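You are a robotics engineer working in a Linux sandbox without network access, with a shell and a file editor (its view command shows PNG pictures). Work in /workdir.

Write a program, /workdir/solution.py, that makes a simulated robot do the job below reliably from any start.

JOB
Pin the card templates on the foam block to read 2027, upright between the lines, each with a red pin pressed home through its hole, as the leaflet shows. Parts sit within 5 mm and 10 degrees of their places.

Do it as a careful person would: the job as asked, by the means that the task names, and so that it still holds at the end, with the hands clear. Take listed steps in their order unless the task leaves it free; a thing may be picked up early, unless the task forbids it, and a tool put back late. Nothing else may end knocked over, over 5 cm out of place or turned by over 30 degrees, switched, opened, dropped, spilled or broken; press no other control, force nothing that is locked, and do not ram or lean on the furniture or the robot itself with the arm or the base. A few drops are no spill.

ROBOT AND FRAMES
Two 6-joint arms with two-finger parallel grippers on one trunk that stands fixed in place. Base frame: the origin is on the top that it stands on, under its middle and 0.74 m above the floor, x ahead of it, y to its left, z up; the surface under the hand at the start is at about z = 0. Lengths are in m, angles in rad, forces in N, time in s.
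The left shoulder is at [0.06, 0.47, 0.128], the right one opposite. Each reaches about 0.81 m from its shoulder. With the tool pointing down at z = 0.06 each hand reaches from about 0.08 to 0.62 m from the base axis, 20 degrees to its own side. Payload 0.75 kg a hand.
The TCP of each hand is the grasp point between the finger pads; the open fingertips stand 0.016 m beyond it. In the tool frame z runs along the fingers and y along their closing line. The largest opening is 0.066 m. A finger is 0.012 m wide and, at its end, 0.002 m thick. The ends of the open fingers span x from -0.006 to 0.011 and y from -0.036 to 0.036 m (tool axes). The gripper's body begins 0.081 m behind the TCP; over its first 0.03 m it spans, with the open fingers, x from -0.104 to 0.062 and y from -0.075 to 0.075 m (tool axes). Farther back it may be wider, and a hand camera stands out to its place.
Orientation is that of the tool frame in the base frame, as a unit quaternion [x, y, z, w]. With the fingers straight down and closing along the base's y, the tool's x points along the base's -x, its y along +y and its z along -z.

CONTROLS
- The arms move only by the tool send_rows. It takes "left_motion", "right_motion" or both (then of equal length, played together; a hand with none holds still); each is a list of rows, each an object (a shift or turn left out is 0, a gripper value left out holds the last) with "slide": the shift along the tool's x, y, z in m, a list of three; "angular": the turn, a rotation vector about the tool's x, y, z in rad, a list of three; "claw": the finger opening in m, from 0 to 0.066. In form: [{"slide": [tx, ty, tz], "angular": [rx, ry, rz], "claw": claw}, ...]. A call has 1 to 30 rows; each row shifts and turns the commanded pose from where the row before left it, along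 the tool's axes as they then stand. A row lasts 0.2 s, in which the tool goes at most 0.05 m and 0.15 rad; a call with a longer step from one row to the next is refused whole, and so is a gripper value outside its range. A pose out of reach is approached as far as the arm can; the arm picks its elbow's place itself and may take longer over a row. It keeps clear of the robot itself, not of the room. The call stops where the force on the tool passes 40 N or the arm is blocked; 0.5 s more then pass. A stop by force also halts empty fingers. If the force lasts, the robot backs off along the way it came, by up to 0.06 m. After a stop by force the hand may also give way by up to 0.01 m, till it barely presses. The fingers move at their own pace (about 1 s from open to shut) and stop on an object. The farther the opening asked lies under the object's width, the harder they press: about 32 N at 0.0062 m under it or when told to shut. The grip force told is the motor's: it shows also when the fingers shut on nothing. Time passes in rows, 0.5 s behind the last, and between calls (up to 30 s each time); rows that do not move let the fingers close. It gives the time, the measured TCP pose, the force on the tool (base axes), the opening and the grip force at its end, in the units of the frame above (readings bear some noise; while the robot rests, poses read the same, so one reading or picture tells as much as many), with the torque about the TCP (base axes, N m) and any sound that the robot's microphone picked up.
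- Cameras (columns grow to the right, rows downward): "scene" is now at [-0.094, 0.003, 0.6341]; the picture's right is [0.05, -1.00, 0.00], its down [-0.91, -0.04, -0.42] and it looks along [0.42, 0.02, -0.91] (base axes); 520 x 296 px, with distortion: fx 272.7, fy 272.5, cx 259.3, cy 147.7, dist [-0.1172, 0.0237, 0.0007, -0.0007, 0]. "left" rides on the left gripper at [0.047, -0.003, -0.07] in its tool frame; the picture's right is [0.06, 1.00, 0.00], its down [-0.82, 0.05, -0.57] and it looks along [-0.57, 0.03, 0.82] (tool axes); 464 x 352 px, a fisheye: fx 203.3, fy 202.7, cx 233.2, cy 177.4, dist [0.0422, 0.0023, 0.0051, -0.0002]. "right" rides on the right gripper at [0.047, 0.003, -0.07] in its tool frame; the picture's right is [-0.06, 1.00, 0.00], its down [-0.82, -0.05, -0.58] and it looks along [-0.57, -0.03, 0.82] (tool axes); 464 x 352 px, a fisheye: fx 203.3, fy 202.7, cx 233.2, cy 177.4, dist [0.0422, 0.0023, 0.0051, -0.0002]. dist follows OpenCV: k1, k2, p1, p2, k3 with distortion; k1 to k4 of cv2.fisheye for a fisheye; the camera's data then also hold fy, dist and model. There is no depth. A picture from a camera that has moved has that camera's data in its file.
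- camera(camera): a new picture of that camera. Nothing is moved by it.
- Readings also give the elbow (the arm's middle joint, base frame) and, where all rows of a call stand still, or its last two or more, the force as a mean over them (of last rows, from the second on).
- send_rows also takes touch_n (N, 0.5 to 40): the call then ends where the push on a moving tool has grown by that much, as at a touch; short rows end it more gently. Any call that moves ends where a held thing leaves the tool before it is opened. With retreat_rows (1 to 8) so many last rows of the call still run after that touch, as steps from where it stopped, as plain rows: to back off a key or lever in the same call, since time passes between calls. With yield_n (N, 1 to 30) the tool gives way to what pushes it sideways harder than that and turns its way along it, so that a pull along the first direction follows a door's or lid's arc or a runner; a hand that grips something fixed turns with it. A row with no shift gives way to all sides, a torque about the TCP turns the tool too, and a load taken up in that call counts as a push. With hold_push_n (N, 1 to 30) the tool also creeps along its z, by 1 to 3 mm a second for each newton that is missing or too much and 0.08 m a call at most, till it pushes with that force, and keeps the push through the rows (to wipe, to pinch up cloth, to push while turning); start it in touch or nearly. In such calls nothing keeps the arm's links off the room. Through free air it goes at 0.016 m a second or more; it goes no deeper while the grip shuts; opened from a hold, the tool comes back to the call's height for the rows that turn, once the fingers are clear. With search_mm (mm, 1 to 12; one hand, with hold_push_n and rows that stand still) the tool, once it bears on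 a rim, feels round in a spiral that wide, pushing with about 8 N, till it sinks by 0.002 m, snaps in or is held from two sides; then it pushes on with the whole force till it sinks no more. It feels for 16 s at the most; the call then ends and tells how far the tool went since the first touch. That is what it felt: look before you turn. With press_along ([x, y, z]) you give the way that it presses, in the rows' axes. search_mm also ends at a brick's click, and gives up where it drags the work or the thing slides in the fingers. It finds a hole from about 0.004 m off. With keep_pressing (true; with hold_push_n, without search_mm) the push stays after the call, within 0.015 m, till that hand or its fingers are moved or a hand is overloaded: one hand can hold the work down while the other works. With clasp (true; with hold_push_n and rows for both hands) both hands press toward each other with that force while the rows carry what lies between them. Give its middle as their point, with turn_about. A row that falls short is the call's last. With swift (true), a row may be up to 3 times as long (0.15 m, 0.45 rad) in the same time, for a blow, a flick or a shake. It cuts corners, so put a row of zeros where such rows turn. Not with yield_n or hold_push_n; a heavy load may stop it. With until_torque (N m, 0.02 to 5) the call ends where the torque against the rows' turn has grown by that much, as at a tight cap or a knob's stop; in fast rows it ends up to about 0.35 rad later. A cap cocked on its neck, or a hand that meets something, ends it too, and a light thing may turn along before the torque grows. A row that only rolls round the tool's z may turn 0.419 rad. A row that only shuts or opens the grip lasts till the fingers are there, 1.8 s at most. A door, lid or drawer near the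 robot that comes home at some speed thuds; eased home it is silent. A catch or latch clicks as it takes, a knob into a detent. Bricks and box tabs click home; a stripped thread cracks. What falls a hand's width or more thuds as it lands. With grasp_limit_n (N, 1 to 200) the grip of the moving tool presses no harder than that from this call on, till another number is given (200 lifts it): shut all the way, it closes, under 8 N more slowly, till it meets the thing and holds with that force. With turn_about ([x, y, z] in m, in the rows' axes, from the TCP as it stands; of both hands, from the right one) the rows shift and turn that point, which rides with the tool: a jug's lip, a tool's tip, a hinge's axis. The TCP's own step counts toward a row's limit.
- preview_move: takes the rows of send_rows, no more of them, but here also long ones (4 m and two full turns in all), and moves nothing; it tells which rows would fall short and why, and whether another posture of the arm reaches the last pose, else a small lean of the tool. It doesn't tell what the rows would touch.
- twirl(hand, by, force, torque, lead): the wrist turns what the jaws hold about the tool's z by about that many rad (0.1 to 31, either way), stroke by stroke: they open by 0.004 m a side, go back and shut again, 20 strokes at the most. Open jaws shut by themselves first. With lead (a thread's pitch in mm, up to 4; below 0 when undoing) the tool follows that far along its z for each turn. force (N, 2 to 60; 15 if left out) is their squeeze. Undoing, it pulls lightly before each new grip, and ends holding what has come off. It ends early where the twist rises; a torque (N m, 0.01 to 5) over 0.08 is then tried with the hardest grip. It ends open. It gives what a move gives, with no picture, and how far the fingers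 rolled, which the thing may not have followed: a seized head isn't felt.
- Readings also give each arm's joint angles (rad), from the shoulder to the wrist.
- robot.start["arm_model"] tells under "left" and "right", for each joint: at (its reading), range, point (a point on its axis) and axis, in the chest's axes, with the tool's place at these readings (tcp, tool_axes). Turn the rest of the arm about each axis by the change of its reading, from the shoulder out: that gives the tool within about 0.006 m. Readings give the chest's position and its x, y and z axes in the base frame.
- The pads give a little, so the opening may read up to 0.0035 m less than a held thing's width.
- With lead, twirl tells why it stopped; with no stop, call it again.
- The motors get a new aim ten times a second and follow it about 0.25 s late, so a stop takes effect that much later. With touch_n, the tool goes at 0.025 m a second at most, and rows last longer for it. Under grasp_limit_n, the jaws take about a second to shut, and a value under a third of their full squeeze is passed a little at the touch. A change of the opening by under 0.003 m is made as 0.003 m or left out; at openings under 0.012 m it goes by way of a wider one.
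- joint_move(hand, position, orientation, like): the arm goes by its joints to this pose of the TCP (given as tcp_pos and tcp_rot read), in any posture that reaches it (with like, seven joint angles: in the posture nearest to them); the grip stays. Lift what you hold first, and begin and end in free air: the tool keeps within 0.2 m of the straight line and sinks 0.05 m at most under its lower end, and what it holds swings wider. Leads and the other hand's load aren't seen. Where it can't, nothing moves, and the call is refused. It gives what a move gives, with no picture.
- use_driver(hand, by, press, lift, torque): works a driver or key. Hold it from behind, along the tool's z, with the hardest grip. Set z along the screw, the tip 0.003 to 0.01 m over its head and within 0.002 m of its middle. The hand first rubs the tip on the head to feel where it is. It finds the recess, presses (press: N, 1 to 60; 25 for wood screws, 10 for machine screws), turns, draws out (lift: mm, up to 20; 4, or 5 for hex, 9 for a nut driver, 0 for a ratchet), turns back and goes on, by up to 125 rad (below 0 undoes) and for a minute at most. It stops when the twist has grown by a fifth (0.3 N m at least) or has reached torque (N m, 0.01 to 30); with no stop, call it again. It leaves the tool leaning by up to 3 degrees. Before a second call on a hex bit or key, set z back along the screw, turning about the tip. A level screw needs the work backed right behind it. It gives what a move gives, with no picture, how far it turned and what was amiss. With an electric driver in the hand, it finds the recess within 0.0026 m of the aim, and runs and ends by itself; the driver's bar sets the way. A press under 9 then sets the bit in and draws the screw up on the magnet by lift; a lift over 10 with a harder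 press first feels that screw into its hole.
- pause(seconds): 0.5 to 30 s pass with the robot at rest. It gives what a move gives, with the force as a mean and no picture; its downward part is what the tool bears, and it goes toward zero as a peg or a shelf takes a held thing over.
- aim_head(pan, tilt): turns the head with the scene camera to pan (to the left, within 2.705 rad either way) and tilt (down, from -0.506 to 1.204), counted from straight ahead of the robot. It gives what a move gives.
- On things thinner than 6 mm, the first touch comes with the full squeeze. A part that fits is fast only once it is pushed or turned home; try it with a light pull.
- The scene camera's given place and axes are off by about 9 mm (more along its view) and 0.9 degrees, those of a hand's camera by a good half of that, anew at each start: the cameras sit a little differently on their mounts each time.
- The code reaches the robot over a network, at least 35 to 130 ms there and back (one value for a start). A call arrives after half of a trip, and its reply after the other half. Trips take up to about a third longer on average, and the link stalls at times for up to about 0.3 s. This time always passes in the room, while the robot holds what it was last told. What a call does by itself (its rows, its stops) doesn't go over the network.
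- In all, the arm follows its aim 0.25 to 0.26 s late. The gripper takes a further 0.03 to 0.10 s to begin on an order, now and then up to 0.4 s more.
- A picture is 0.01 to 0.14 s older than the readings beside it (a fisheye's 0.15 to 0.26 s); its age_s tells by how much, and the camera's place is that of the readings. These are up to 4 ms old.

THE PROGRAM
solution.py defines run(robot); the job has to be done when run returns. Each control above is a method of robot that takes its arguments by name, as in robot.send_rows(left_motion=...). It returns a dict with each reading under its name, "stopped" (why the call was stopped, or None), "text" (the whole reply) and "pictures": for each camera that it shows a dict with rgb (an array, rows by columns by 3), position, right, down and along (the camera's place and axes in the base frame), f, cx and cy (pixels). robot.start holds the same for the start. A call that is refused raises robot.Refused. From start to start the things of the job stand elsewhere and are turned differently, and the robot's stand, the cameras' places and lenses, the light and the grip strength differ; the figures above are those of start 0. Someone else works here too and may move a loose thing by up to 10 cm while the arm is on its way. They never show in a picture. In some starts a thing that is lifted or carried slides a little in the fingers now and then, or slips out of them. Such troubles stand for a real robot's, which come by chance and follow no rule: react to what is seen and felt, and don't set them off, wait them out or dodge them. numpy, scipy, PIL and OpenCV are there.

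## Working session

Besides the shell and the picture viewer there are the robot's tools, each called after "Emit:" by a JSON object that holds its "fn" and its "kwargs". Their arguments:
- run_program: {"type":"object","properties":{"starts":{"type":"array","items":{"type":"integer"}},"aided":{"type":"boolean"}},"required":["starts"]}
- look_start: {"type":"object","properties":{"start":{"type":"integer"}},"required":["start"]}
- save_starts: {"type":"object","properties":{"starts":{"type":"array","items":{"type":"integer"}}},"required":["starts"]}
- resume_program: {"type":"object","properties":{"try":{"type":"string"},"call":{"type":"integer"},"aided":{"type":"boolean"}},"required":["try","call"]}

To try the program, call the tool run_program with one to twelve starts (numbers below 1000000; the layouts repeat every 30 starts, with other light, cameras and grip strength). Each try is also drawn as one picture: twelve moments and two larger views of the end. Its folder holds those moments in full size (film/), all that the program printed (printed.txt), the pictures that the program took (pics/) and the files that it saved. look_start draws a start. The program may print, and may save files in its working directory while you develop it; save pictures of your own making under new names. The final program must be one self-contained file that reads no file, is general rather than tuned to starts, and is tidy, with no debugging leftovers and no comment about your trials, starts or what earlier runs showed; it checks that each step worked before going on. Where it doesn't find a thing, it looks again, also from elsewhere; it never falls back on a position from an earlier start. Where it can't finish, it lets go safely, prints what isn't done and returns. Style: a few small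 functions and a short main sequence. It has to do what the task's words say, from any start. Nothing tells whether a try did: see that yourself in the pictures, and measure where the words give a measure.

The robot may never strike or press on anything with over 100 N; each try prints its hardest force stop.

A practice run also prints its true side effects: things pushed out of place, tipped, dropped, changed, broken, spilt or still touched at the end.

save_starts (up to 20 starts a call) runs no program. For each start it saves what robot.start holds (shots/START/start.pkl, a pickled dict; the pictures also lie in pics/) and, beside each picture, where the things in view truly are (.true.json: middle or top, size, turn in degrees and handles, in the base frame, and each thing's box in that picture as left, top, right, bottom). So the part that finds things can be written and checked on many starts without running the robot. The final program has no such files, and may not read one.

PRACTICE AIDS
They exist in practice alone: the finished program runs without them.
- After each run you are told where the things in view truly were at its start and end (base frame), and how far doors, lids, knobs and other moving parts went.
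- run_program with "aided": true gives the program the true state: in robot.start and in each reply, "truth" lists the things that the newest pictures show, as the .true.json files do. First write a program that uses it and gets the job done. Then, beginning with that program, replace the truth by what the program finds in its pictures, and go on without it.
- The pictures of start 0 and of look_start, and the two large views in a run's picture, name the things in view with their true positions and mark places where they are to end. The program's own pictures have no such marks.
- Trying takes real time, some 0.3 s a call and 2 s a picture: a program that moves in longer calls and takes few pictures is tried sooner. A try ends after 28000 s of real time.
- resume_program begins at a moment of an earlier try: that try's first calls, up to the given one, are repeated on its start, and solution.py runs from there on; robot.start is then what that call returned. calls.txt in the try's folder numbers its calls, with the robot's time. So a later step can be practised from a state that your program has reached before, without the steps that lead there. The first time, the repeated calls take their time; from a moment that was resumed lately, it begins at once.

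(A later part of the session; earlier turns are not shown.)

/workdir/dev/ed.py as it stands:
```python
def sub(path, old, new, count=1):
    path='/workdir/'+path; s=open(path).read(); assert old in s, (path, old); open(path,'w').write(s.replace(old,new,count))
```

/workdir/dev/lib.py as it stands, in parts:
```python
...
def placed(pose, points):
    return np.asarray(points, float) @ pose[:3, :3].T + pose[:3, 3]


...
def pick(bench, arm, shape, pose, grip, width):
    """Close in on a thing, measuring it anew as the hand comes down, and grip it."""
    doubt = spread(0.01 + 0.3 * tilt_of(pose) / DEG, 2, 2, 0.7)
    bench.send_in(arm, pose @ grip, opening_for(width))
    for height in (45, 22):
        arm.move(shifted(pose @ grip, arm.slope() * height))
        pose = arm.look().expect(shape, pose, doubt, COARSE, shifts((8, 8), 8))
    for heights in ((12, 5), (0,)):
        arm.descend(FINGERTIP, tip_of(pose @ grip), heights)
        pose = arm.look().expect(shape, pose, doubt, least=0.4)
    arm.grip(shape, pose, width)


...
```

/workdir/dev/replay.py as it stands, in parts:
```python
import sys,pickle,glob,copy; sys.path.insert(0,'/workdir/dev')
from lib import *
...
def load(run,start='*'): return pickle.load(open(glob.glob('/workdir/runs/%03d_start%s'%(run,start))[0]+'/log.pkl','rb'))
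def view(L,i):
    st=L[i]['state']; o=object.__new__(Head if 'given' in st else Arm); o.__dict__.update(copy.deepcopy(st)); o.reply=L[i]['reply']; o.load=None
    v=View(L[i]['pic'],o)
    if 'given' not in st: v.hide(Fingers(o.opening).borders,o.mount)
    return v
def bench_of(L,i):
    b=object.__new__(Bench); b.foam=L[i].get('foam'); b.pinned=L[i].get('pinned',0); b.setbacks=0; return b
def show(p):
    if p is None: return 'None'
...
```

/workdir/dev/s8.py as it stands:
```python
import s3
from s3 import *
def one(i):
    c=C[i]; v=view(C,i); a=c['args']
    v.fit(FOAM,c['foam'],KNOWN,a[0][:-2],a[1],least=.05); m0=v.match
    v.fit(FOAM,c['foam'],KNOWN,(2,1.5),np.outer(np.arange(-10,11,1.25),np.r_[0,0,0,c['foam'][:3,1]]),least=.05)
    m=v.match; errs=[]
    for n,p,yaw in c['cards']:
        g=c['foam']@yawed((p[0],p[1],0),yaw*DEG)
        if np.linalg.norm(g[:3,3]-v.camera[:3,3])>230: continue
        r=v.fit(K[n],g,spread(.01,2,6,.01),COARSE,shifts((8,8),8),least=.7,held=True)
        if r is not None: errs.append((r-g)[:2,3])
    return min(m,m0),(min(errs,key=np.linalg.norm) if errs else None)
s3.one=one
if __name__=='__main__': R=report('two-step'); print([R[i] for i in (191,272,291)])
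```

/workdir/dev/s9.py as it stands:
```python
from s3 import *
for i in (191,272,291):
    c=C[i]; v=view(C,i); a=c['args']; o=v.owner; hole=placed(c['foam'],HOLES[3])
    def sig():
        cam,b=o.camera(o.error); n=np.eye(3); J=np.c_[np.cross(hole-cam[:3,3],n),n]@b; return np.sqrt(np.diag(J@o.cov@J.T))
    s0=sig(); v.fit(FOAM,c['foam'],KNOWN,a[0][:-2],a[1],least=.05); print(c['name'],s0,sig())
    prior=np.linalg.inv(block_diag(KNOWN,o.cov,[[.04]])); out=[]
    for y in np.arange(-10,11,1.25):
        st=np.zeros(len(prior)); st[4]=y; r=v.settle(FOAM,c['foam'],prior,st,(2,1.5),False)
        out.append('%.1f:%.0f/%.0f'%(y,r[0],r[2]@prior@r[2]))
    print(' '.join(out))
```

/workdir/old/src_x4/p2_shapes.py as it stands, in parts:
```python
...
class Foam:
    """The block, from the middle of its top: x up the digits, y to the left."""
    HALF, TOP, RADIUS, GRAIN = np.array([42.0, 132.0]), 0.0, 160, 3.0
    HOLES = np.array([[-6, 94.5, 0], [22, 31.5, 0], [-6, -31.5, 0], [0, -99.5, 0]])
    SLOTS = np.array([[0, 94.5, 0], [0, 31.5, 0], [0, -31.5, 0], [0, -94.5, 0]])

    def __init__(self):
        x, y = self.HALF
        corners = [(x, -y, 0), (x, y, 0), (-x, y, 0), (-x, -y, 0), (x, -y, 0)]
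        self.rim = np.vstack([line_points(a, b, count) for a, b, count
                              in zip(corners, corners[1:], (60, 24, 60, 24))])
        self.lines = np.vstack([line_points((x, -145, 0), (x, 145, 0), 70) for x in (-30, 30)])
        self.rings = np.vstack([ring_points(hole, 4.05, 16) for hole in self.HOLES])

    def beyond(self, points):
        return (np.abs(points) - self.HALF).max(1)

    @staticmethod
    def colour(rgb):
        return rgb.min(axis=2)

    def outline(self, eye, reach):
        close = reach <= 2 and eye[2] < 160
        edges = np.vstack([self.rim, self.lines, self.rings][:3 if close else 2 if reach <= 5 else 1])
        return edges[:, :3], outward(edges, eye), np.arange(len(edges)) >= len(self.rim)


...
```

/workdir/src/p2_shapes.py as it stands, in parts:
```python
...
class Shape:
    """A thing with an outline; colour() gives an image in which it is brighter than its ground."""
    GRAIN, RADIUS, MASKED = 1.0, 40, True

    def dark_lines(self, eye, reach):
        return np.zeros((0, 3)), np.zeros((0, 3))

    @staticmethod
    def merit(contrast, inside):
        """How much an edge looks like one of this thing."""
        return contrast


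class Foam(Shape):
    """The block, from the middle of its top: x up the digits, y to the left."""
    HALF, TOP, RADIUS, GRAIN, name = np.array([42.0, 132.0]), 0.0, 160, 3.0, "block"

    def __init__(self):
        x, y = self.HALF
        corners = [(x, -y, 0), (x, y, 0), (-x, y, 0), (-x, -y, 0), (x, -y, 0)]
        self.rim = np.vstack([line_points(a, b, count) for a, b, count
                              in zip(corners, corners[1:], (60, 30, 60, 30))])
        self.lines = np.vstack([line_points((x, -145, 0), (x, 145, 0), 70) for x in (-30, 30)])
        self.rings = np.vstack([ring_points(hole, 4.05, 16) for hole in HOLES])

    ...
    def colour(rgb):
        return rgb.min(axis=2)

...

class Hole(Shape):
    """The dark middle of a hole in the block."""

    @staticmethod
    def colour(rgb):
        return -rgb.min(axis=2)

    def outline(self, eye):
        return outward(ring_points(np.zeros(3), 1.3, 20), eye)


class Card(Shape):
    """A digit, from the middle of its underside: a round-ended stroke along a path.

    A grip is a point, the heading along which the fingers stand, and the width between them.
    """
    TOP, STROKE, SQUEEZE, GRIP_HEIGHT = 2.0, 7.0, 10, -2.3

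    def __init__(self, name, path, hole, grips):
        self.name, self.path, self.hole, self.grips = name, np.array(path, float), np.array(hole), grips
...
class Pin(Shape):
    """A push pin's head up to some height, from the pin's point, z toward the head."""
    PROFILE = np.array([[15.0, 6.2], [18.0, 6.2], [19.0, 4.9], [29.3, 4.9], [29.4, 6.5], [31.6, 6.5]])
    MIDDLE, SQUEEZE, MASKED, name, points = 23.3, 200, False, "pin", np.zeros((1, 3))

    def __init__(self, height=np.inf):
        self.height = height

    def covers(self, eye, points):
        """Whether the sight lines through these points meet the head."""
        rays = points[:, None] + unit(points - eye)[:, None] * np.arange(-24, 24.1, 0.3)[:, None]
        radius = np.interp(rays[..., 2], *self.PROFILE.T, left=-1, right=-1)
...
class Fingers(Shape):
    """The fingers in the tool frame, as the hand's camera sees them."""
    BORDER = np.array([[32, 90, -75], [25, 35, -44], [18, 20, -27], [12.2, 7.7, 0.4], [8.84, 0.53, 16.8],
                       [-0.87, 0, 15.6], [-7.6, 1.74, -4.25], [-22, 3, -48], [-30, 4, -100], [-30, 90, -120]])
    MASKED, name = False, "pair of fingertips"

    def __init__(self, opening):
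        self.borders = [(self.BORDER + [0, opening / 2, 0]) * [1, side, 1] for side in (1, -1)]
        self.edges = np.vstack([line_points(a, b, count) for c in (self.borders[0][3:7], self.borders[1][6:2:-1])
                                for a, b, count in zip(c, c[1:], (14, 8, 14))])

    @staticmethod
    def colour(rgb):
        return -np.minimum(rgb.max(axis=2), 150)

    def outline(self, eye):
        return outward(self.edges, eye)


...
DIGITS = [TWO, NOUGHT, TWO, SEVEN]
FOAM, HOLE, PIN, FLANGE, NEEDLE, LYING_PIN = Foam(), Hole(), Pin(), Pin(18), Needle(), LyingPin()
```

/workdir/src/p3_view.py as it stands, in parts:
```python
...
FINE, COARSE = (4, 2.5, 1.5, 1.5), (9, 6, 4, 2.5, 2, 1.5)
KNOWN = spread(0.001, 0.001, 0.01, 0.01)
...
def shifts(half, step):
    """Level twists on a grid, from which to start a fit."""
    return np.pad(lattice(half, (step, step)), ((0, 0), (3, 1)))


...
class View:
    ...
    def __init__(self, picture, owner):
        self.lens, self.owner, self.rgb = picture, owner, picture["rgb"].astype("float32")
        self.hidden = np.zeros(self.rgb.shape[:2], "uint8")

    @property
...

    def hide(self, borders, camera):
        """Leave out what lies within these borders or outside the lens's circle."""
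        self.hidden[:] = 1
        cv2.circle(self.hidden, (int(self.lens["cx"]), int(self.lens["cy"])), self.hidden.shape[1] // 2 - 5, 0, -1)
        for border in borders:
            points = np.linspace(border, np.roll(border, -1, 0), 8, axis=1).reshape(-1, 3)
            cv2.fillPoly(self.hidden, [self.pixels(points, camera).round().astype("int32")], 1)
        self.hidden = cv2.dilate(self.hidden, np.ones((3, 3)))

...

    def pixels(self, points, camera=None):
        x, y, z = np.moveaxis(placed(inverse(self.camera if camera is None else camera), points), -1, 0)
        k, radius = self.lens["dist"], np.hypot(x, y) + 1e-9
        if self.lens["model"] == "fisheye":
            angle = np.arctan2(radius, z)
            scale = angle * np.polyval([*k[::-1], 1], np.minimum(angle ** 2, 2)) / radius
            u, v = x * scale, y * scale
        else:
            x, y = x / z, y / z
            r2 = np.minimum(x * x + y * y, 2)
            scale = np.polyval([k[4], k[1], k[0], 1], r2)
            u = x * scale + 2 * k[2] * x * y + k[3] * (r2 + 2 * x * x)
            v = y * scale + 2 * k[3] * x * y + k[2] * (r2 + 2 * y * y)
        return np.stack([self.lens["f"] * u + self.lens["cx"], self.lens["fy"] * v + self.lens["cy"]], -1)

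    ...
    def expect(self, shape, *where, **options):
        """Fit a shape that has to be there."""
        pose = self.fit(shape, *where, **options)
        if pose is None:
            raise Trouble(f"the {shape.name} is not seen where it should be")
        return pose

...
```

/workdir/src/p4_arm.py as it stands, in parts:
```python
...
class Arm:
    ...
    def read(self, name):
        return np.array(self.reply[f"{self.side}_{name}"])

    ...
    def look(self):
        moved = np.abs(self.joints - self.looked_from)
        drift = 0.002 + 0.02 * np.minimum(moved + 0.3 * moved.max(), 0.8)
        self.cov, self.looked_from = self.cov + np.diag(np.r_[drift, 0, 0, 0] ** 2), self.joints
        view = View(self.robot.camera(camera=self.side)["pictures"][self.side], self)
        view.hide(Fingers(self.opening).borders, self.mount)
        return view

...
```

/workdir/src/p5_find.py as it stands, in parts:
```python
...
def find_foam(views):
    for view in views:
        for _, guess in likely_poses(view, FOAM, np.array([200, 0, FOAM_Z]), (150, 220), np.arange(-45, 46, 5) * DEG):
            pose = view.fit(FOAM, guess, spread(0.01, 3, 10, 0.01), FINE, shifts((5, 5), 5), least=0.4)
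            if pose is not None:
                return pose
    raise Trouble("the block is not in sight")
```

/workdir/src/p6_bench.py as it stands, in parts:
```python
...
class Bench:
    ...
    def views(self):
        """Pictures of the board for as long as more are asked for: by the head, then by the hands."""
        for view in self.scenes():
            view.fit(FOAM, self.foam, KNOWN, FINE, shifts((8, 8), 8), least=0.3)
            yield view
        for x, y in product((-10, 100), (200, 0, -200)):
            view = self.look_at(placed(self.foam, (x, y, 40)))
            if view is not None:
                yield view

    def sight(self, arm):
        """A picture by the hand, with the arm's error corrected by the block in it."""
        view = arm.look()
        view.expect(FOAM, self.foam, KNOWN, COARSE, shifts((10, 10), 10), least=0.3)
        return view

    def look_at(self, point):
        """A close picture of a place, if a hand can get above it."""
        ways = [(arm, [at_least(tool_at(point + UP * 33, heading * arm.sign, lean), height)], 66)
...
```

```bash
cd /workdir; cat > /tmp/e.py <<'E'
import sys; sys.path.insert(0,'/workdir/dev')
from ed import sub
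s=open('/workdir/src/p2_shapes.py').read()
a=s.index('class Hole(Shape)'); b=s.index('class Card(Shape)')
open('/workdir/src/p2_shapes.py','w').write(s[:a]+s[b:])
sub('src/p2_shapes.py','FOAM, HOLE, PIN, FLANGE, NEEDLE, LYING_PIN = Foam(), Hole(), Pin(),','FOAM, PIN, FLANGE, NEEDLE, LYING_PIN = Foam(), Pin(),')
sub('src/p2_shapes.py','GRAIN, RADIUS, MASKED = 1.0, 40, True','GRAIN, RADIUS, HIDDEN_BY = 1.0, 40, ["fingers"]')
sub('src/p2_shapes.py','''    HALF, TOP, RADIUS, GRAIN, name = np.array([42.0, 132.0]), 0.0, 160, 3.0, "block"
''','''    HALF, TOP, RADIUS, GRAIN = np.array([42.0, 132.0]), 0.0, 160, 3.0
    HIDDEN_BY, name = ["fingers", "load"], "block"
''')
sub('src/p2_shapes.py','MIDDLE, SQUEEZE, MASKED, name, points = 23.3, 200, False,','MIDDLE, SQUEEZE, HIDDEN_BY, name, points = 23.3, 200, [],')
sub('src/p2_shapes.py','MASKED, name = False,','HIDDEN_BY, name = [],')
s=open('/workdir/src/p3_view.py').read()
a=s.index('    def hide('); b=s.index('    def pixels(')
s=s[:a]+'''    def hide_fingers(self, borders, camera):
        """Leave out what lies within these borders or outside the lens's circle."""
        mask = np.ones(self.rgb.shape[:2], "uint8")
        cv2.circle(mask, (int(self.lens["cx"]), int(self.lens["cy"])), mask.shape[1] // 2 - 5, 0, -1)
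        for border in borders:
            points = np.linspace(border, np.roll(border, -1, 0), 8, axis=1).reshape(-1, 3)
            cv2.fillPoly(mask, [self.pixels(points, camera).round().astype("int32")], 1)
        self.masks["fingers"] = cv2.dilate(mask, np.ones((3, 3)))

    def hide_load(self, points, camera):
        self.masks["load"] = np.zeros(self.rgb.shape[:2], "uint8")
        for pixel in self.pixels(points, camera).round().astype(int).tolist():
            cv2.circle(self.masks["load"], pixel, 7, 1, -1)

    def image(self, shape):
        return np.where(sum(self.masks.get(name, 0) for name in shape.HIDDEN_BY), np.nan, shape.colour(self.rgb))

'''+s[b:]
s=s.replace('''        self.lens, self.owner, self.rgb = picture, owner, picture["rgb"].astype("float32")
        self.hidden = np.zeros(self.rgb.shape[:2], "uint8")
''','''        self.lens, self.owner, self.rgb, self.masks = picture, owner, picture["rgb"].astype("float32"), {}
''')
open('/workdir/src/p3_view.py','w').write(s)
sub('src/p4_arm.py','''        view.hide(Fingers(self.opening).borders, self.mount)
''','''        view.hide_fingers(Fingers(self.opening).borders, self.mount)
        if isinstance(self.load, Card):
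            view.hide_load(placed(self.held, self.load.points), self.mount)
''')
sub('src/p6_bench.py','''        view = arm.look()
        view.expect(FOAM, self.foam, KNOWN, COARSE, shifts((10, 10), 10), least=0.3)
        return view
''','''        view = arm.look()
        view.expect(FOAM, self.foam, KNOWN, COARSE[:4], shifts((10, 10), 10))
        lengthwise = np.outer(np.arange(-10, 11, 1.25), np.r_[0, 0, 0, self.foam[:3, 1]])
        view.expect(FOAM, self.foam, KNOWN, COARSE[4:], lengthwise)
        return view
''')
sub('src/p6_bench.py','shifts((8, 8), 8), least=0.3)','shifts((8, 8), 8))')
sub('src/p5_find.py','shifts((5, 5), 5), least=0.4)','shifts((5, 5), 5), least=0.6)')
sub('dev/replay.py',"    if 'given' not in st: v.hide(Fingers(o.opening).borders,o.mount)\n","""    if 'given' not in st:
        v.hide_fingers(Fingers(o.opening).borders,o.mount)
        f=L[i]['fits']
        if o.held is not None and abs(o.opening-o.width)<3 and f and f[-1][0] in '027' and f[-1][4].get('held'): v.hide_load(placed(o.held,DIGITS[L[i]['pinned']].points),o.mount)
""")
E
python3 /tmp/e.py; ./mk.sh dev; cd dev; OMP_NUM_THREADS=1 OPENBLAS_NUM_THREADS=1 python3 s8.py; python3 s9.py
```

```text
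two-step n 220 err pct [0.65 1.18 1.53 2.13 6.82] >3: 5 match [0.6  0.8  0.84 0.89 0.95] 90s
    31 024_start10 v87 r m 0.87 [1.46 5.09]
    176 025_start18 v37 l m 0.83 [-0.13 -7.55]
    253 025_start21 v25 l m 0.80 [-0.55 -7.16]
    255 025_start21 v35 l m 0.81 [-0.47 -7.55]
[(np.float64(0.9204545454545454), array([ 0.36, -0.95])), (np.float64(0.9473684210526315), array([-0.32, -1.37])), (np.float64(0.9375), array([ 0.53, -1.44]))]
025_start18 v153 l [5.   5.   5.32] [0.18 3.26 0.68]
-10.0:88/10 -8.8:88/10 -7.5:89/5 -6.2:88/5 -5.0:88/5 -3.8:82/1 -2.5:83/1 -1.2:83/1 0.0:80/2 1.2:80/1 2.5:80/1 3.8:85/2 5.0:85/1 6.2:83/2 7.5:85/2 8.8:85/1 10.0:84/2
025_start21 v146 l [12.06  7.44 12.77] [0.18 3.82 0.51]
-10.0:87/1 -8.8:82/5 -7.5:82/5 -6.2:82/4 -5.0:83/4 -3.8:85/3 -2.5:88/1 -1.2:89/1 0.0:87/1 1.2:86/1 2.5:86/1 3.8:86/1 5.0:85/2 6.2:83/3 7.5:83/1 8.8:83/1 10.0:83/1
025_start22 v134 l [12.23  7.48 12.77] [0.21 4.02 0.59]
-10.0:73/1 -8.8:73/1 -7.5:73/2 -6.2:73/3 -5.0:73/3 -3.8:72/3 -2.5:73/1 -1.2:74/1 0.0:71/1 1.2:73/2 2.5:72/2 3.8:74/2 5.0:73/1 6.2:69/4 7.5:70/4 8.8:73/1 10.0:74/1
```

```bash
cd /workdir; ls; wc -l src/*; cat mk.sh; cat src/p1_geom*
```

```text
__pycache__
dev
mk.sh
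old
pics
runs
shots
solution.py
src
start0
v
   90 src/p1_geom.py
  200 src/p2_shapes.py
  169 src/p3_view.py
  219 src/p4_arm.py
   39 src/p5_find.py
  162 src/p6_bench.py
  139 src/p7_cards.py
  204 src/p8_pins.py
 1222 total
#!/bin/bash
# usage: mk.sh final | mk.sh dev [extra hook files]
cd /workdir
cat src/p[1-8]*.py > dev/lib.py
if [ "$1" = final ]; then cp dev/lib.py solution.py; else shift; cat dev/lib.py dev/hook.py "$@" > solution.py; fi
python3 -m py_compile solution.py
"""Pin the card digits 2027 on the ruled foam block.

The left hand lays each card over its hole, the right hand presses a pin
through it. Things are measured by fitting their outlines to the pictures; the
same fits tell how far each arm truly is from its readings.

Lengths are in mm. A pose is a 4x4 matrix; a twist is a turn (rad) and a shift.
"""
from itertools import islice, product

import cv2
import numpy as np
from scipy.linalg import block_diag
from scipy.ndimage import map_coordinates
from scipy.spatial.transform import Rotation

DEG = np.pi / 180
UP = np.array([0.0, 0.0, 1.0])


class Trouble(Exception):
    """A step that did not work."""


# ---------------------------------------------------------------- poses

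def frame(position=(0, 0, 0), turn=(0, 0, 0)):
    pose = np.eye(4)
    pose[:3, :3] = cv2.Rodrigues(np.array(turn, float))[0]
    pose[:3, 3] = position
    return pose


def yawed(position, yaw):
    return frame(position, UP * yaw)


def placed(pose, points):
    return np.asarray(points, float) @ pose[:3, :3].T + pose[:3, 3]


def inverse(pose):
    return np.linalg.inv(pose)


def shifted(pose, shift):
    return frame(shift) @ pose


def raised(pose, height):
    return shifted(pose, UP * height)


def twisted(pose, twist):
    """The pose turned about its own origin and shifted, both in base axes."""
    return frame(pose[:3, 3] + twist[3:], twist[:3]) @ frame(-pose[:3, 3]) @ pose


def twist_between(start, end):
    turn = Rotation.from_matrix(end[:3, :3] @ start[:3, :3].T).as_rotvec()
    return np.r_[turn, end[:3, 3] - start[:3, 3]]


def yaw_of(pose):
    return np.arctan2(pose[1, 0], pose[0, 0])


def tilt_of(pose):
    return np.arccos(np.clip(pose[2, 2], -1, 1))


def distance(one, other):
    """How far apart two points are, seen from above."""
    return np.hypot(*(one[:2] - other[:2]))


def unit(vectors):
    return vectors / (np.linalg.norm(vectors, axis=-1, keepdims=True) + 1e-12)


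def spread(tilt, yaw, side, height):
    """The covariance of a pose that is unsure by so many degrees and mm."""
    return np.diag([tilt * DEG, tilt * DEG, yaw * DEG, side, side, height]) ** 2


def lattice(half, step):
    """The points of a grid round the origin, the nearest first."""
    axes = [np.arange(-h, h + 0.01, s) for h, s in zip(half, step)]
    points = np.stack(np.meshgrid(*axes), -1).reshape(-1, len(axes))
    return points[np.argsort(np.linalg.norm(points, axis=1), kind="stable")]
```

```bash
cd /workdir; cat src/p2_shapes* src/p3_view*
```

```text
# ---------------------------------------------------------------- the kit

BOARD_Z, REST_Z, RAIL_Z, FOAM_Z = 11.0, 18.0, 28.0, 53.0
BOXES = [(62, 0, 135, 300, BOARD_Z), (0, 0, 52, 147, RAIL_Z), (0, 0, 42, 132, FOAM_Z),
         (22, -228, 13, 54, RAIL_Z), (320, 0, 100, 240, 100),
         *[(x, y, 23, 10, REST_Z) for x in (10, 114) for y in (182, 258)]]
HOLES = np.array([[-6, 94.5, 0], [22, 31.5, 0], [-6, -31.5, 0], [0, -99.5, 0]])
SLOTS = np.array([[0, 94.5, 0], [0, 31.5, 0], [0, -31.5, 0], [0, -94.5, 0]])


def line_points(start, end, count):
    """Points along a straight edge, each with the edge's direction."""
    start, end = np.array(start, float), np.array(end, float)
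    points = start + np.linspace(0.08, 0.92, count)[:, None] * (end - start)
    return np.c_[points, np.tile(unit(end - start), (count, 1))]


def ring_points(centre, radius, count):
    angle = np.arange(count) * 2 * np.pi / count
    out = np.c_[np.cos(angle), np.sin(angle), 0 * angle]
    return np.c_[centre + radius * out, np.cross(UP, out)]


def outward(edges, eye):
    """Points and normals of edges that run anticlockwise round a thing, as seen from the eye."""
    return edges[:, :3], unit(np.cross(edges[:, :3] - eye, edges[:, 3:]))


class Shape:
    """A thing with an outline; colour() gives an image in which it is brighter than its ground."""
    GRAIN, RADIUS, HIDDEN_BY = 1.0, 40, ["fingers"]

    def dark_lines(self, eye, reach):
        return np.zeros((0, 3)), np.zeros((0, 3))

    @staticmethod
    def merit(contrast, inside):
        """How much an edge looks like one of this thing."""
        return contrast


class Foam(Shape):
    """The block, from the middle of its top: x up the digits, y to the left."""
    HALF, TOP, RADIUS, GRAIN = np.array([42.0, 132.0]), 0.0, 160, 3.0
    HIDDEN_BY, name = ["fingers", "load"], "block"

    def __init__(self):
        x, y = self.HALF
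        corners = [(x, -y, 0), (x, y, 0), (-x, y, 0), (-x, -y, 0), (x, -y, 0)]
        self.rim = np.vstack([line_points(a, b, count) for a, b, count
                              in zip(corners, corners[1:], (60, 30, 60, 30))])
        self.lines = np.vstack([line_points((x, -145, 0), (x, 145, 0), 70) for x in (-30, 30)])
        self.rings = np.vstack([ring_points(hole, 4.05, 16) for hole in HOLES])

    def beyond(self, points):
        return (np.abs(points) - self.HALF).max(1)

    @staticmethod
    def colour(rgb):
        return rgb.min(axis=2)

    @staticmethod
    def merit(contrast, inside):
        return np.minimum(contrast, 40) * inside ** 4

    def outline(self, eye):
        return outward(self.rim, eye)

    def dark_lines(self, eye, reach):
        if reach > 5:
            return super().dark_lines(eye, reach)
        return outward(np.vstack([self.lines, self.rings]) if reach <= 2 and eye[2] < 160 else self.lines, eye)


class Card(Shape):
    """A digit, from the middle of its underside: a round-ended stroke along a path.

    A grip is a point, the heading along which the fingers stand, and the width between them.
    """
    TOP, STROKE, SQUEEZE, GRIP_HEIGHT = 2.0, 7.0, 10, -2.3

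    def __init__(self, name, path, hole, grips):
        self.name, self.path, self.hole, self.grips = name, np.array(path, float), np.array(hole), grips
        grid = np.stack(np.meshgrid(np.arange(-32, 32), np.arange(-26, 26)), -1).reshape(-1, 2) + 0.01
        away = self.from_path(grid)
        near = np.abs(np.linalg.norm(away, axis=1) - self.STROKE) < 0.4
        normals = unit(away[near])
        points = grid[near] - away[near] + self.STROKE * normals
        free = self.beyond(points + 2 * normals) > 1.7
        self.points, self.normals = (np.c_[a[free], np.zeros(free.sum())] for a in (points, normals))

    def from_path(self, points):
        """The vector to each point from the nearest point of the stroke's middle line."""
        start, step = self.path[:-1], np.diff(self.path, axis=0)
        away = points[:, None] - start
        away -= np.clip((away * step).sum(2) / (step * step).sum(1), 0, 1)[..., None] * step
        return away[np.arange(len(points)), np.linalg.norm(away, axis=2).argmin(1)]

    def beyond(self, points):
        return np.linalg.norm(self.from_path(points), axis=1) - self.STROKE

    @staticmethod
    def colour(rgb):
        return rgb[..., 0] - rgb[..., 2]

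    def outline(self, eye):
        wall_shows = ((eye - self.points) * self.normals).sum(1) > 0
        points = self.points + np.where(wall_shows, 0.65, 1.0)[:, None] * self.TOP * UP
        return outward(np.c_[points, np.cross(UP, self.normals)], eye)


class Pin(Shape):
    """A push pin's head up to some height, from the pin's point, z toward the head."""
    PROFILE = np.array([[15.0, 6.2], [18.0, 6.2], [19.0, 4.9], [29.3, 4.9], [29.4, 6.5], [31.6, 6.5]])
    MIDDLE, SQUEEZE, HIDDEN_BY, name, points = 23.3, 200, [], "pin", np.zeros((1, 3))

    def __init__(self, height=np.inf):
        self.height = height

    def covers(self, eye, points):
        """Whether the sight lines through these points meet the head."""
        rays = points[:, None] + unit(points - eye)[:, None] * np.arange(-24, 24.1, 0.3)[:, None]
        radius = np.interp(rays[..., 2], *self.PROFILE.T, left=-1, right=-1)
        return (np.hypot(rays[..., 0], rays[..., 1]) < radius).any(1)

    @staticmethod
    def flanks(eye, radius, low, high):
        swing = np.arccos(min(radius / (np.hypot(*eye[:2]) + 1e-9), 1))
        feet = [placed(yawed(0, np.arctan2(eye[1], eye[0]) + turn), [radius, 0, 0]) for turn in (swing, -swing)]
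        return np.vstack([line_points(foot + UP * a, foot + UP * b, int(high - low))
                          for foot, (a, b) in zip(feet, [(low, high), (high, low)])])

    @staticmethod
    def colour(rgb):
        return rgb[..., 0] - 1.5 * rgb[..., 1]

    def outline(self, eye):
        edges = [ring_points(UP * height, radius, 40) for height, radius in self.PROFILE[[0, 1, 4, 5]]]
        edges += [self.flanks(eye, radius, low, high)
                  for (low, radius), (high, _) in self.PROFILE.reshape(3, 2, 2)]
        points, normals = outward(np.vstack(edges), eye)
        ahead, behind = (self.covers(eye, points + step * normals) for step in (0.35, -0.35))
        normals[ahead] *= -1
        keep = (ahead != behind) & ~self.covers(eye, points + 1.2 * normals) & (points[:, 2] <= self.height)
        return points[keep], normals[keep]


class Needle(Pin):
    """The part of a pin's needle that shows past the head."""

    @staticmethod
    def colour(rgb):
        return -rgb[..., 0]

    def outline(self, eye):
        edges = np.vstack([self.flanks(eye, 0.95, low, low + 10.5) for low in (3, 3.5)])
        return outward(edges[~self.covers(eye, edges[:, :3] + UP)], eye)


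class LyingPin(Pin):
    """A pin on its side, from the ground under the middle of its head, x toward its point."""
    AXIS = frame((Pin.MIDDLE, 0, 6.35), (0, -90 * DEG, 0))
    GRIP_HEIGHT, grips, points = 1.0, [((0, 0), 0, 12)], np.array([[8.0, 0, 0], [-8, 0, 0]])

    def outline(self, eye):
        points, normals = super().outline(placed(inverse(self.AXIS), eye))
        return placed(self.AXIS, points), normals @ self.AXIS[:3, :3].T


class Fingers(Shape):
    """The fingers in the tool frame, as the hand's camera sees them."""
    BORDER = np.array([[32, 90, -75], [25, 35, -44], [18, 20, -27], [12.2, 7.7, 0.4], [8.84, 0.53, 16.8],
                       [-0.87, 0, 15.6], [-7.6, 1.74, -4.25], [-22, 3, -48], [-30, 4, -100], [-30, 90, -120]])
    HIDDEN_BY, name = [], "pair of fingertips"

    def __init__(self, opening):
        self.borders = [(self.BORDER + [0, opening / 2, 0]) * [1, side, 1] for side in (1, -1)]
        self.edges = np.vstack([line_points(a, b, count) for c in (self.borders[0][3:7], self.borders[1][6:2:-1])
                                for a, b, count in zip(c, c[1:], (14, 8, 14))])

    @staticmethod
    def colour(rgb):
        return -np.minimum(rgb.max(axis=2), 150)

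    def outline(self, eye):
        return outward(self.edges, eye)


ROUND = np.linspace(0, 2 * np.pi, 41)
TWO = Card("2", [(13, 15), (19.4, 10.7), (21.8, 7.1), (22.6, -0.4), (20.8, -9.4), (17.5, -13.6),
                 (12.5, -15), (7.1, -13.4), (-22, 16), (-22, -16)], (-6, 0, 0),
           [((12.7, 0), 0, 44), ((0, 0), 90, 58.6), ((-1, -5.2), -45, 14), ((-22, -12), 90, 14)])
NOUGHT = Card("0", np.c_[22 * np.cos(ROUND), 15.4 * np.sin(ROUND)], (22, 0, 0),
              [((0, 0), 0, 44.8), ((0, 0), 90, 58), ((12.6, 12.6), -26, 14), ((12.6, -12.6), 26, 14)])
SEVEN = Card("7", [(22, 16), (22, -16), (-22, 6)], (0, -5, 0),
             [((22, 11), 90, 14), ((-4, -3), -26.6, 14), ((22, 0), 0, 46)])
DIGITS = [TWO, NOUGHT, TWO, SEVEN]
FOAM, PIN, FLANGE, NEEDLE, LYING_PIN = Foam(), Pin(), Pin(18), Needle(), LyingPin()


# ---------------------------------------------------------------- pictures

FINE, COARSE = (4, 2.5, 1.5, 1.5), (9, 6, 4, 2.5, 2, 1.5)
KNOWN = spread(0.001, 0.001, 0.01, 0.01)


def sample(image, pixels):
    return map_coordinates(image, [pixels[..., 1], pixels[..., 0]], order=1, cval=np.nan)


def picture_pose(picture):
    axes = np.array([picture["right"], picture["down"], picture["along"]], float).T
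    return frame(1000 * np.array(picture["position"]), Rotation.from_matrix(axes).as_rotvec())


def shifts(half, step):
    """Level twists on a grid, from which to start a fit."""
    return np.pad(lattice(half, (step, step)), ((0, 0), (3, 1)))


def find_edges(shape, image, pixels, across, is_line, reach):
    """How far outward of each pixel the edge or dark line lies, whether one should show, and whether it does.

    The thin lines need not show: a bright light washes them out.
    """
    steps = np.arange(-reach - 2.5, reach + 2.6, 0.5)
    cut = sample(image, pixels[:, None] + steps[:, None] * unit(across)[:, None])
    edge = (cut[:, 1:-7] + cut[:, 2:-6] + cut[:, 3:-5] - cut[:, 5:-3] - cut[:, 6:-2] - cut[:, 7:-1]) / 3
    sides = cut[:, :-8], cut[:, 8:]
    line = (sides[0] + sides[1]) / 2 - cut[:, 4:-4]
    steps, response = steps[4:-4], np.where(is_line[:, None], line, edge)
    rows, merit = np.arange(len(pixels)), shape.merit(response, sides[0])
    peak = (response >= np.roll(response, 1, 1)) & (response >= np.roll(response, -1, 1))
    best = np.nan_to_num(merit * (0.01 + peak) * (1 - 0.3 * (steps / reach) ** 2))[:, 1:-1].argmax(1) + 1
    a, b, c = (response[rows, best + i] for i in (-1, 0, 1))
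    offset = steps[best] + 0.5 * np.clip((c - a) / np.maximum(2 * (2 * b - a - c), 1e-6), -1, 1)
    seen, merit = np.isfinite(offset), merit[rows, best]
    strong = np.percentile(merit[seen & ~is_line], 85) if (seen & ~is_line).any() else 0
    even = np.abs(sides[0] - sides[1])[rows, best] < 0.8 * b
    found = seen & np.where(is_line, even & (b > 8), (merit > 0.3 * strong) & (b > 12))
    return np.nan_to_num(offset), np.where(is_line, found, seen), found


class Head:
    """The scene camera: its given pose, and what is known of the error in that."""

    def __init__(self, picture):
        self.given = picture_pose(picture)
        self.error, self.cov = np.zeros(6), spread(1, 1, 9, 15)

    def camera(self, error):
        return twisted(self.given, error), np.eye(6)


class View:
    """A picture, with the head or arm that carries its camera."""

    def __init__(self, picture, owner):
        self.lens, self.owner, self.rgb, self.masks = picture, owner, picture["rgb"].astype("float32"), {}

    @property
    def camera(self):
        return self.owner.camera(self.owner.error)[0]

    def hide_fingers(self, borders, camera):
        """Leave out what lies within these borders or outside the lens's circle."""
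        mask = np.ones(self.rgb.shape[:2], "uint8")
        cv2.circle(mask, (int(self.lens["cx"]), int(self.lens["cy"])), mask.shape[1] // 2 - 5, 0, -1)
        for border in borders:
            points = np.linspace(border, np.roll(border, -1, 0), 8, axis=1).reshape(-1, 3)
            cv2.fillPoly(mask, [self.pixels(points, camera).round().astype("int32")], 1)
        self.masks["fingers"] = cv2.dilate(mask, np.ones((3, 3)))

    def hide_load(self, points, camera):
        self.masks["load"] = np.zeros(self.rgb.shape[:2], "uint8")
        for pixel in self.pixels(points, camera).round().astype(int).tolist():
            cv2.circle(self.masks["load"], pixel, 7, 1, -1)

    def image(self, shape):
        return np.where(sum(self.masks.get(name, 0) for name in shape.HIDDEN_BY), np.nan, shape.colour(self.rgb))

    def pixels(self, points, camera=None):
        x, y, z = np.moveaxis(placed(inverse(self.camera if camera is None else camera), points), -1, 0)
        k, radius = self.lens["dist"], np.hypot(x, y) + 1e-9
        if self.lens["model"] == "fisheye":
            angle = np.arctan2(radius, z)
            scale = angle * np.polyval([*k[::-1], 1], np.minimum(angle ** 2, 2)) / radius
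            u, v = x * scale, y * scale
        else:
            x, y = x / z, y / z
            r2 = np.minimum(x * x + y * y, 2)
            scale = np.polyval([k[4], k[1], k[0], 1], r2)
            u = x * scale + 2 * k[2] * x * y + k[3] * (r2 + 2 * x * x)
            v = y * scale + 2 * k[3] * x * y + k[2] * (r2 + 2 * y * y)
        return np.stack([self.lens["f"] * u + self.lens["cx"], self.lens["fy"] * v + self.lens["cy"]], -1)

    def from_above(self, image, centre, half, step=1.0):
        """The image redrawn on the level plane through centre, with each cell's place."""
        x, y = np.meshgrid(*(np.arange(-h, h + 0.1, step) for h in half), indexing="ij")
        places = centre + np.stack([x, y, 0 * x], -1)
        return np.nan_to_num(sample(image, self.pixels(places))), places

    def behind(self, point, height):
        """The place at this height that shows where the point does."""
        ray = point - self.camera[:3, 3]
        return point + ray * (height - point[2]) / ray[2]

    def trace(self, shape, pose, camera, reach):
        """The shape as it would show: points, normals, which are lines, pixels, pixels per mm outward."""
        eye = placed(inverse(pose), camera[:3, 3])
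        edges, lines = shape.outline(eye), shape.dark_lines(eye, reach)
        points, normals = (np.vstack(part) for part in zip(edges, lines))
        points, normals = placed(pose, points), normals @ pose[:3, :3].T
        pixels = self.pixels(points, camera)
        across = 10 * (self.pixels(points + 0.1 * normals, camera) - pixels)
        return points, normals, np.arange(len(points)) >= len(edges[0]), pixels, across

    def settle(self, shape, guess, prior, change, reaches, held):
        """Draw an outline onto the edges near it; change holds the twist, the camera's error and the blur."""
        image = self.image(shape)
        for reach in reaches:
            pose = twisted(guess, change[:6])
            camera, basis = self.owner.camera(self.owner.error + change[6:-1])
            points, normals, is_line, pixels, across = self.trace(shape, pose, camera, reach)
            offset, seen, found = find_edges(shape, image, pixels, across, is_line, reach)
            by_pose, by_camera = (np.c_[np.cross(points - origin[:3, 3], normals), normals]
                                  * np.linalg.norm(across, axis=1)[:, None] for origin in (pose, camera))
            slope = np.c_[by_pose, -by_camera @ basis * (not held), ~is_line]
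            wanted = offset + slope[:, :-1] @ change[:-1]
            for scale in np.linspace(0.6, 0.2, 5) * reach:
                weight = found / (1 + ((wanted - slope @ change) / scale) ** 2) / (0.35 * reach) ** 2
                information = prior + slope.T @ (slope * weight[:, None])
                change = np.linalg.solve(information, slope.T @ (weight * wanted))
        matched, surprise = (found & (np.abs(wanted - slope @ change) < 0.7)).sum(), change @ prior @ change
        match = matched / max(seen.sum(), len(seen) / 5, 12) * (surprise < 60)
        return matched - surprise / 2, match, change, information

    def fit(self, shape, guess, doubt, reaches=FINE, starts=np.zeros((1, 6)), least=0.5, held=False):
        """Fit a shape's outline and return its pose, or None if too little of it is there.

        The camera's error is refined in the same go, unless the thing moves with the camera.
        """
        owner = self.owner
        prior = np.linalg.inv(block_diag(doubt, owner.cov, [[0.2 ** 2]]))
        tries = [self.settle(shape, guess, prior, np.pad(start, (0, len(prior) - 6)), reaches, held)
                 for start in starts]
        _, self.match, change, information = max(tries, key=lambda result: result[0])
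        if self.match < least:
            return None
        cov = np.linalg.inv(information)
        self.doubt, owner.cov, owner.error = cov[:6, :6], cov[6:-1, 6:-1], owner.error + change[6:-1]
        return twisted(guess, change[:6])

    def expect(self, shape, *where, **options):
        """Fit a shape that has to be there."""
        pose = self.fit(shape, *where, **options)
        if pose is None:
            raise Trouble(f"the {shape.name} is not seen where it should be")
        return pose

    def slide(self, shape, guess, moves):
        """The guess, moved to where the shape's outline has the most contrast."""
        image = self.image(shape)
        points, _, _, _, across = self.trace(shape, guess, self.camera, np.inf)
        pixels, step = self.pixels(points + moves[:, None]), 2.5 * unit(across)
        contrast = np.nan_to_num(sample(image, pixels - step) - sample(image, pixels + step))
        return shifted(guess, moves[np.clip(contrast, -50, 50).mean(1).argmax()])
```

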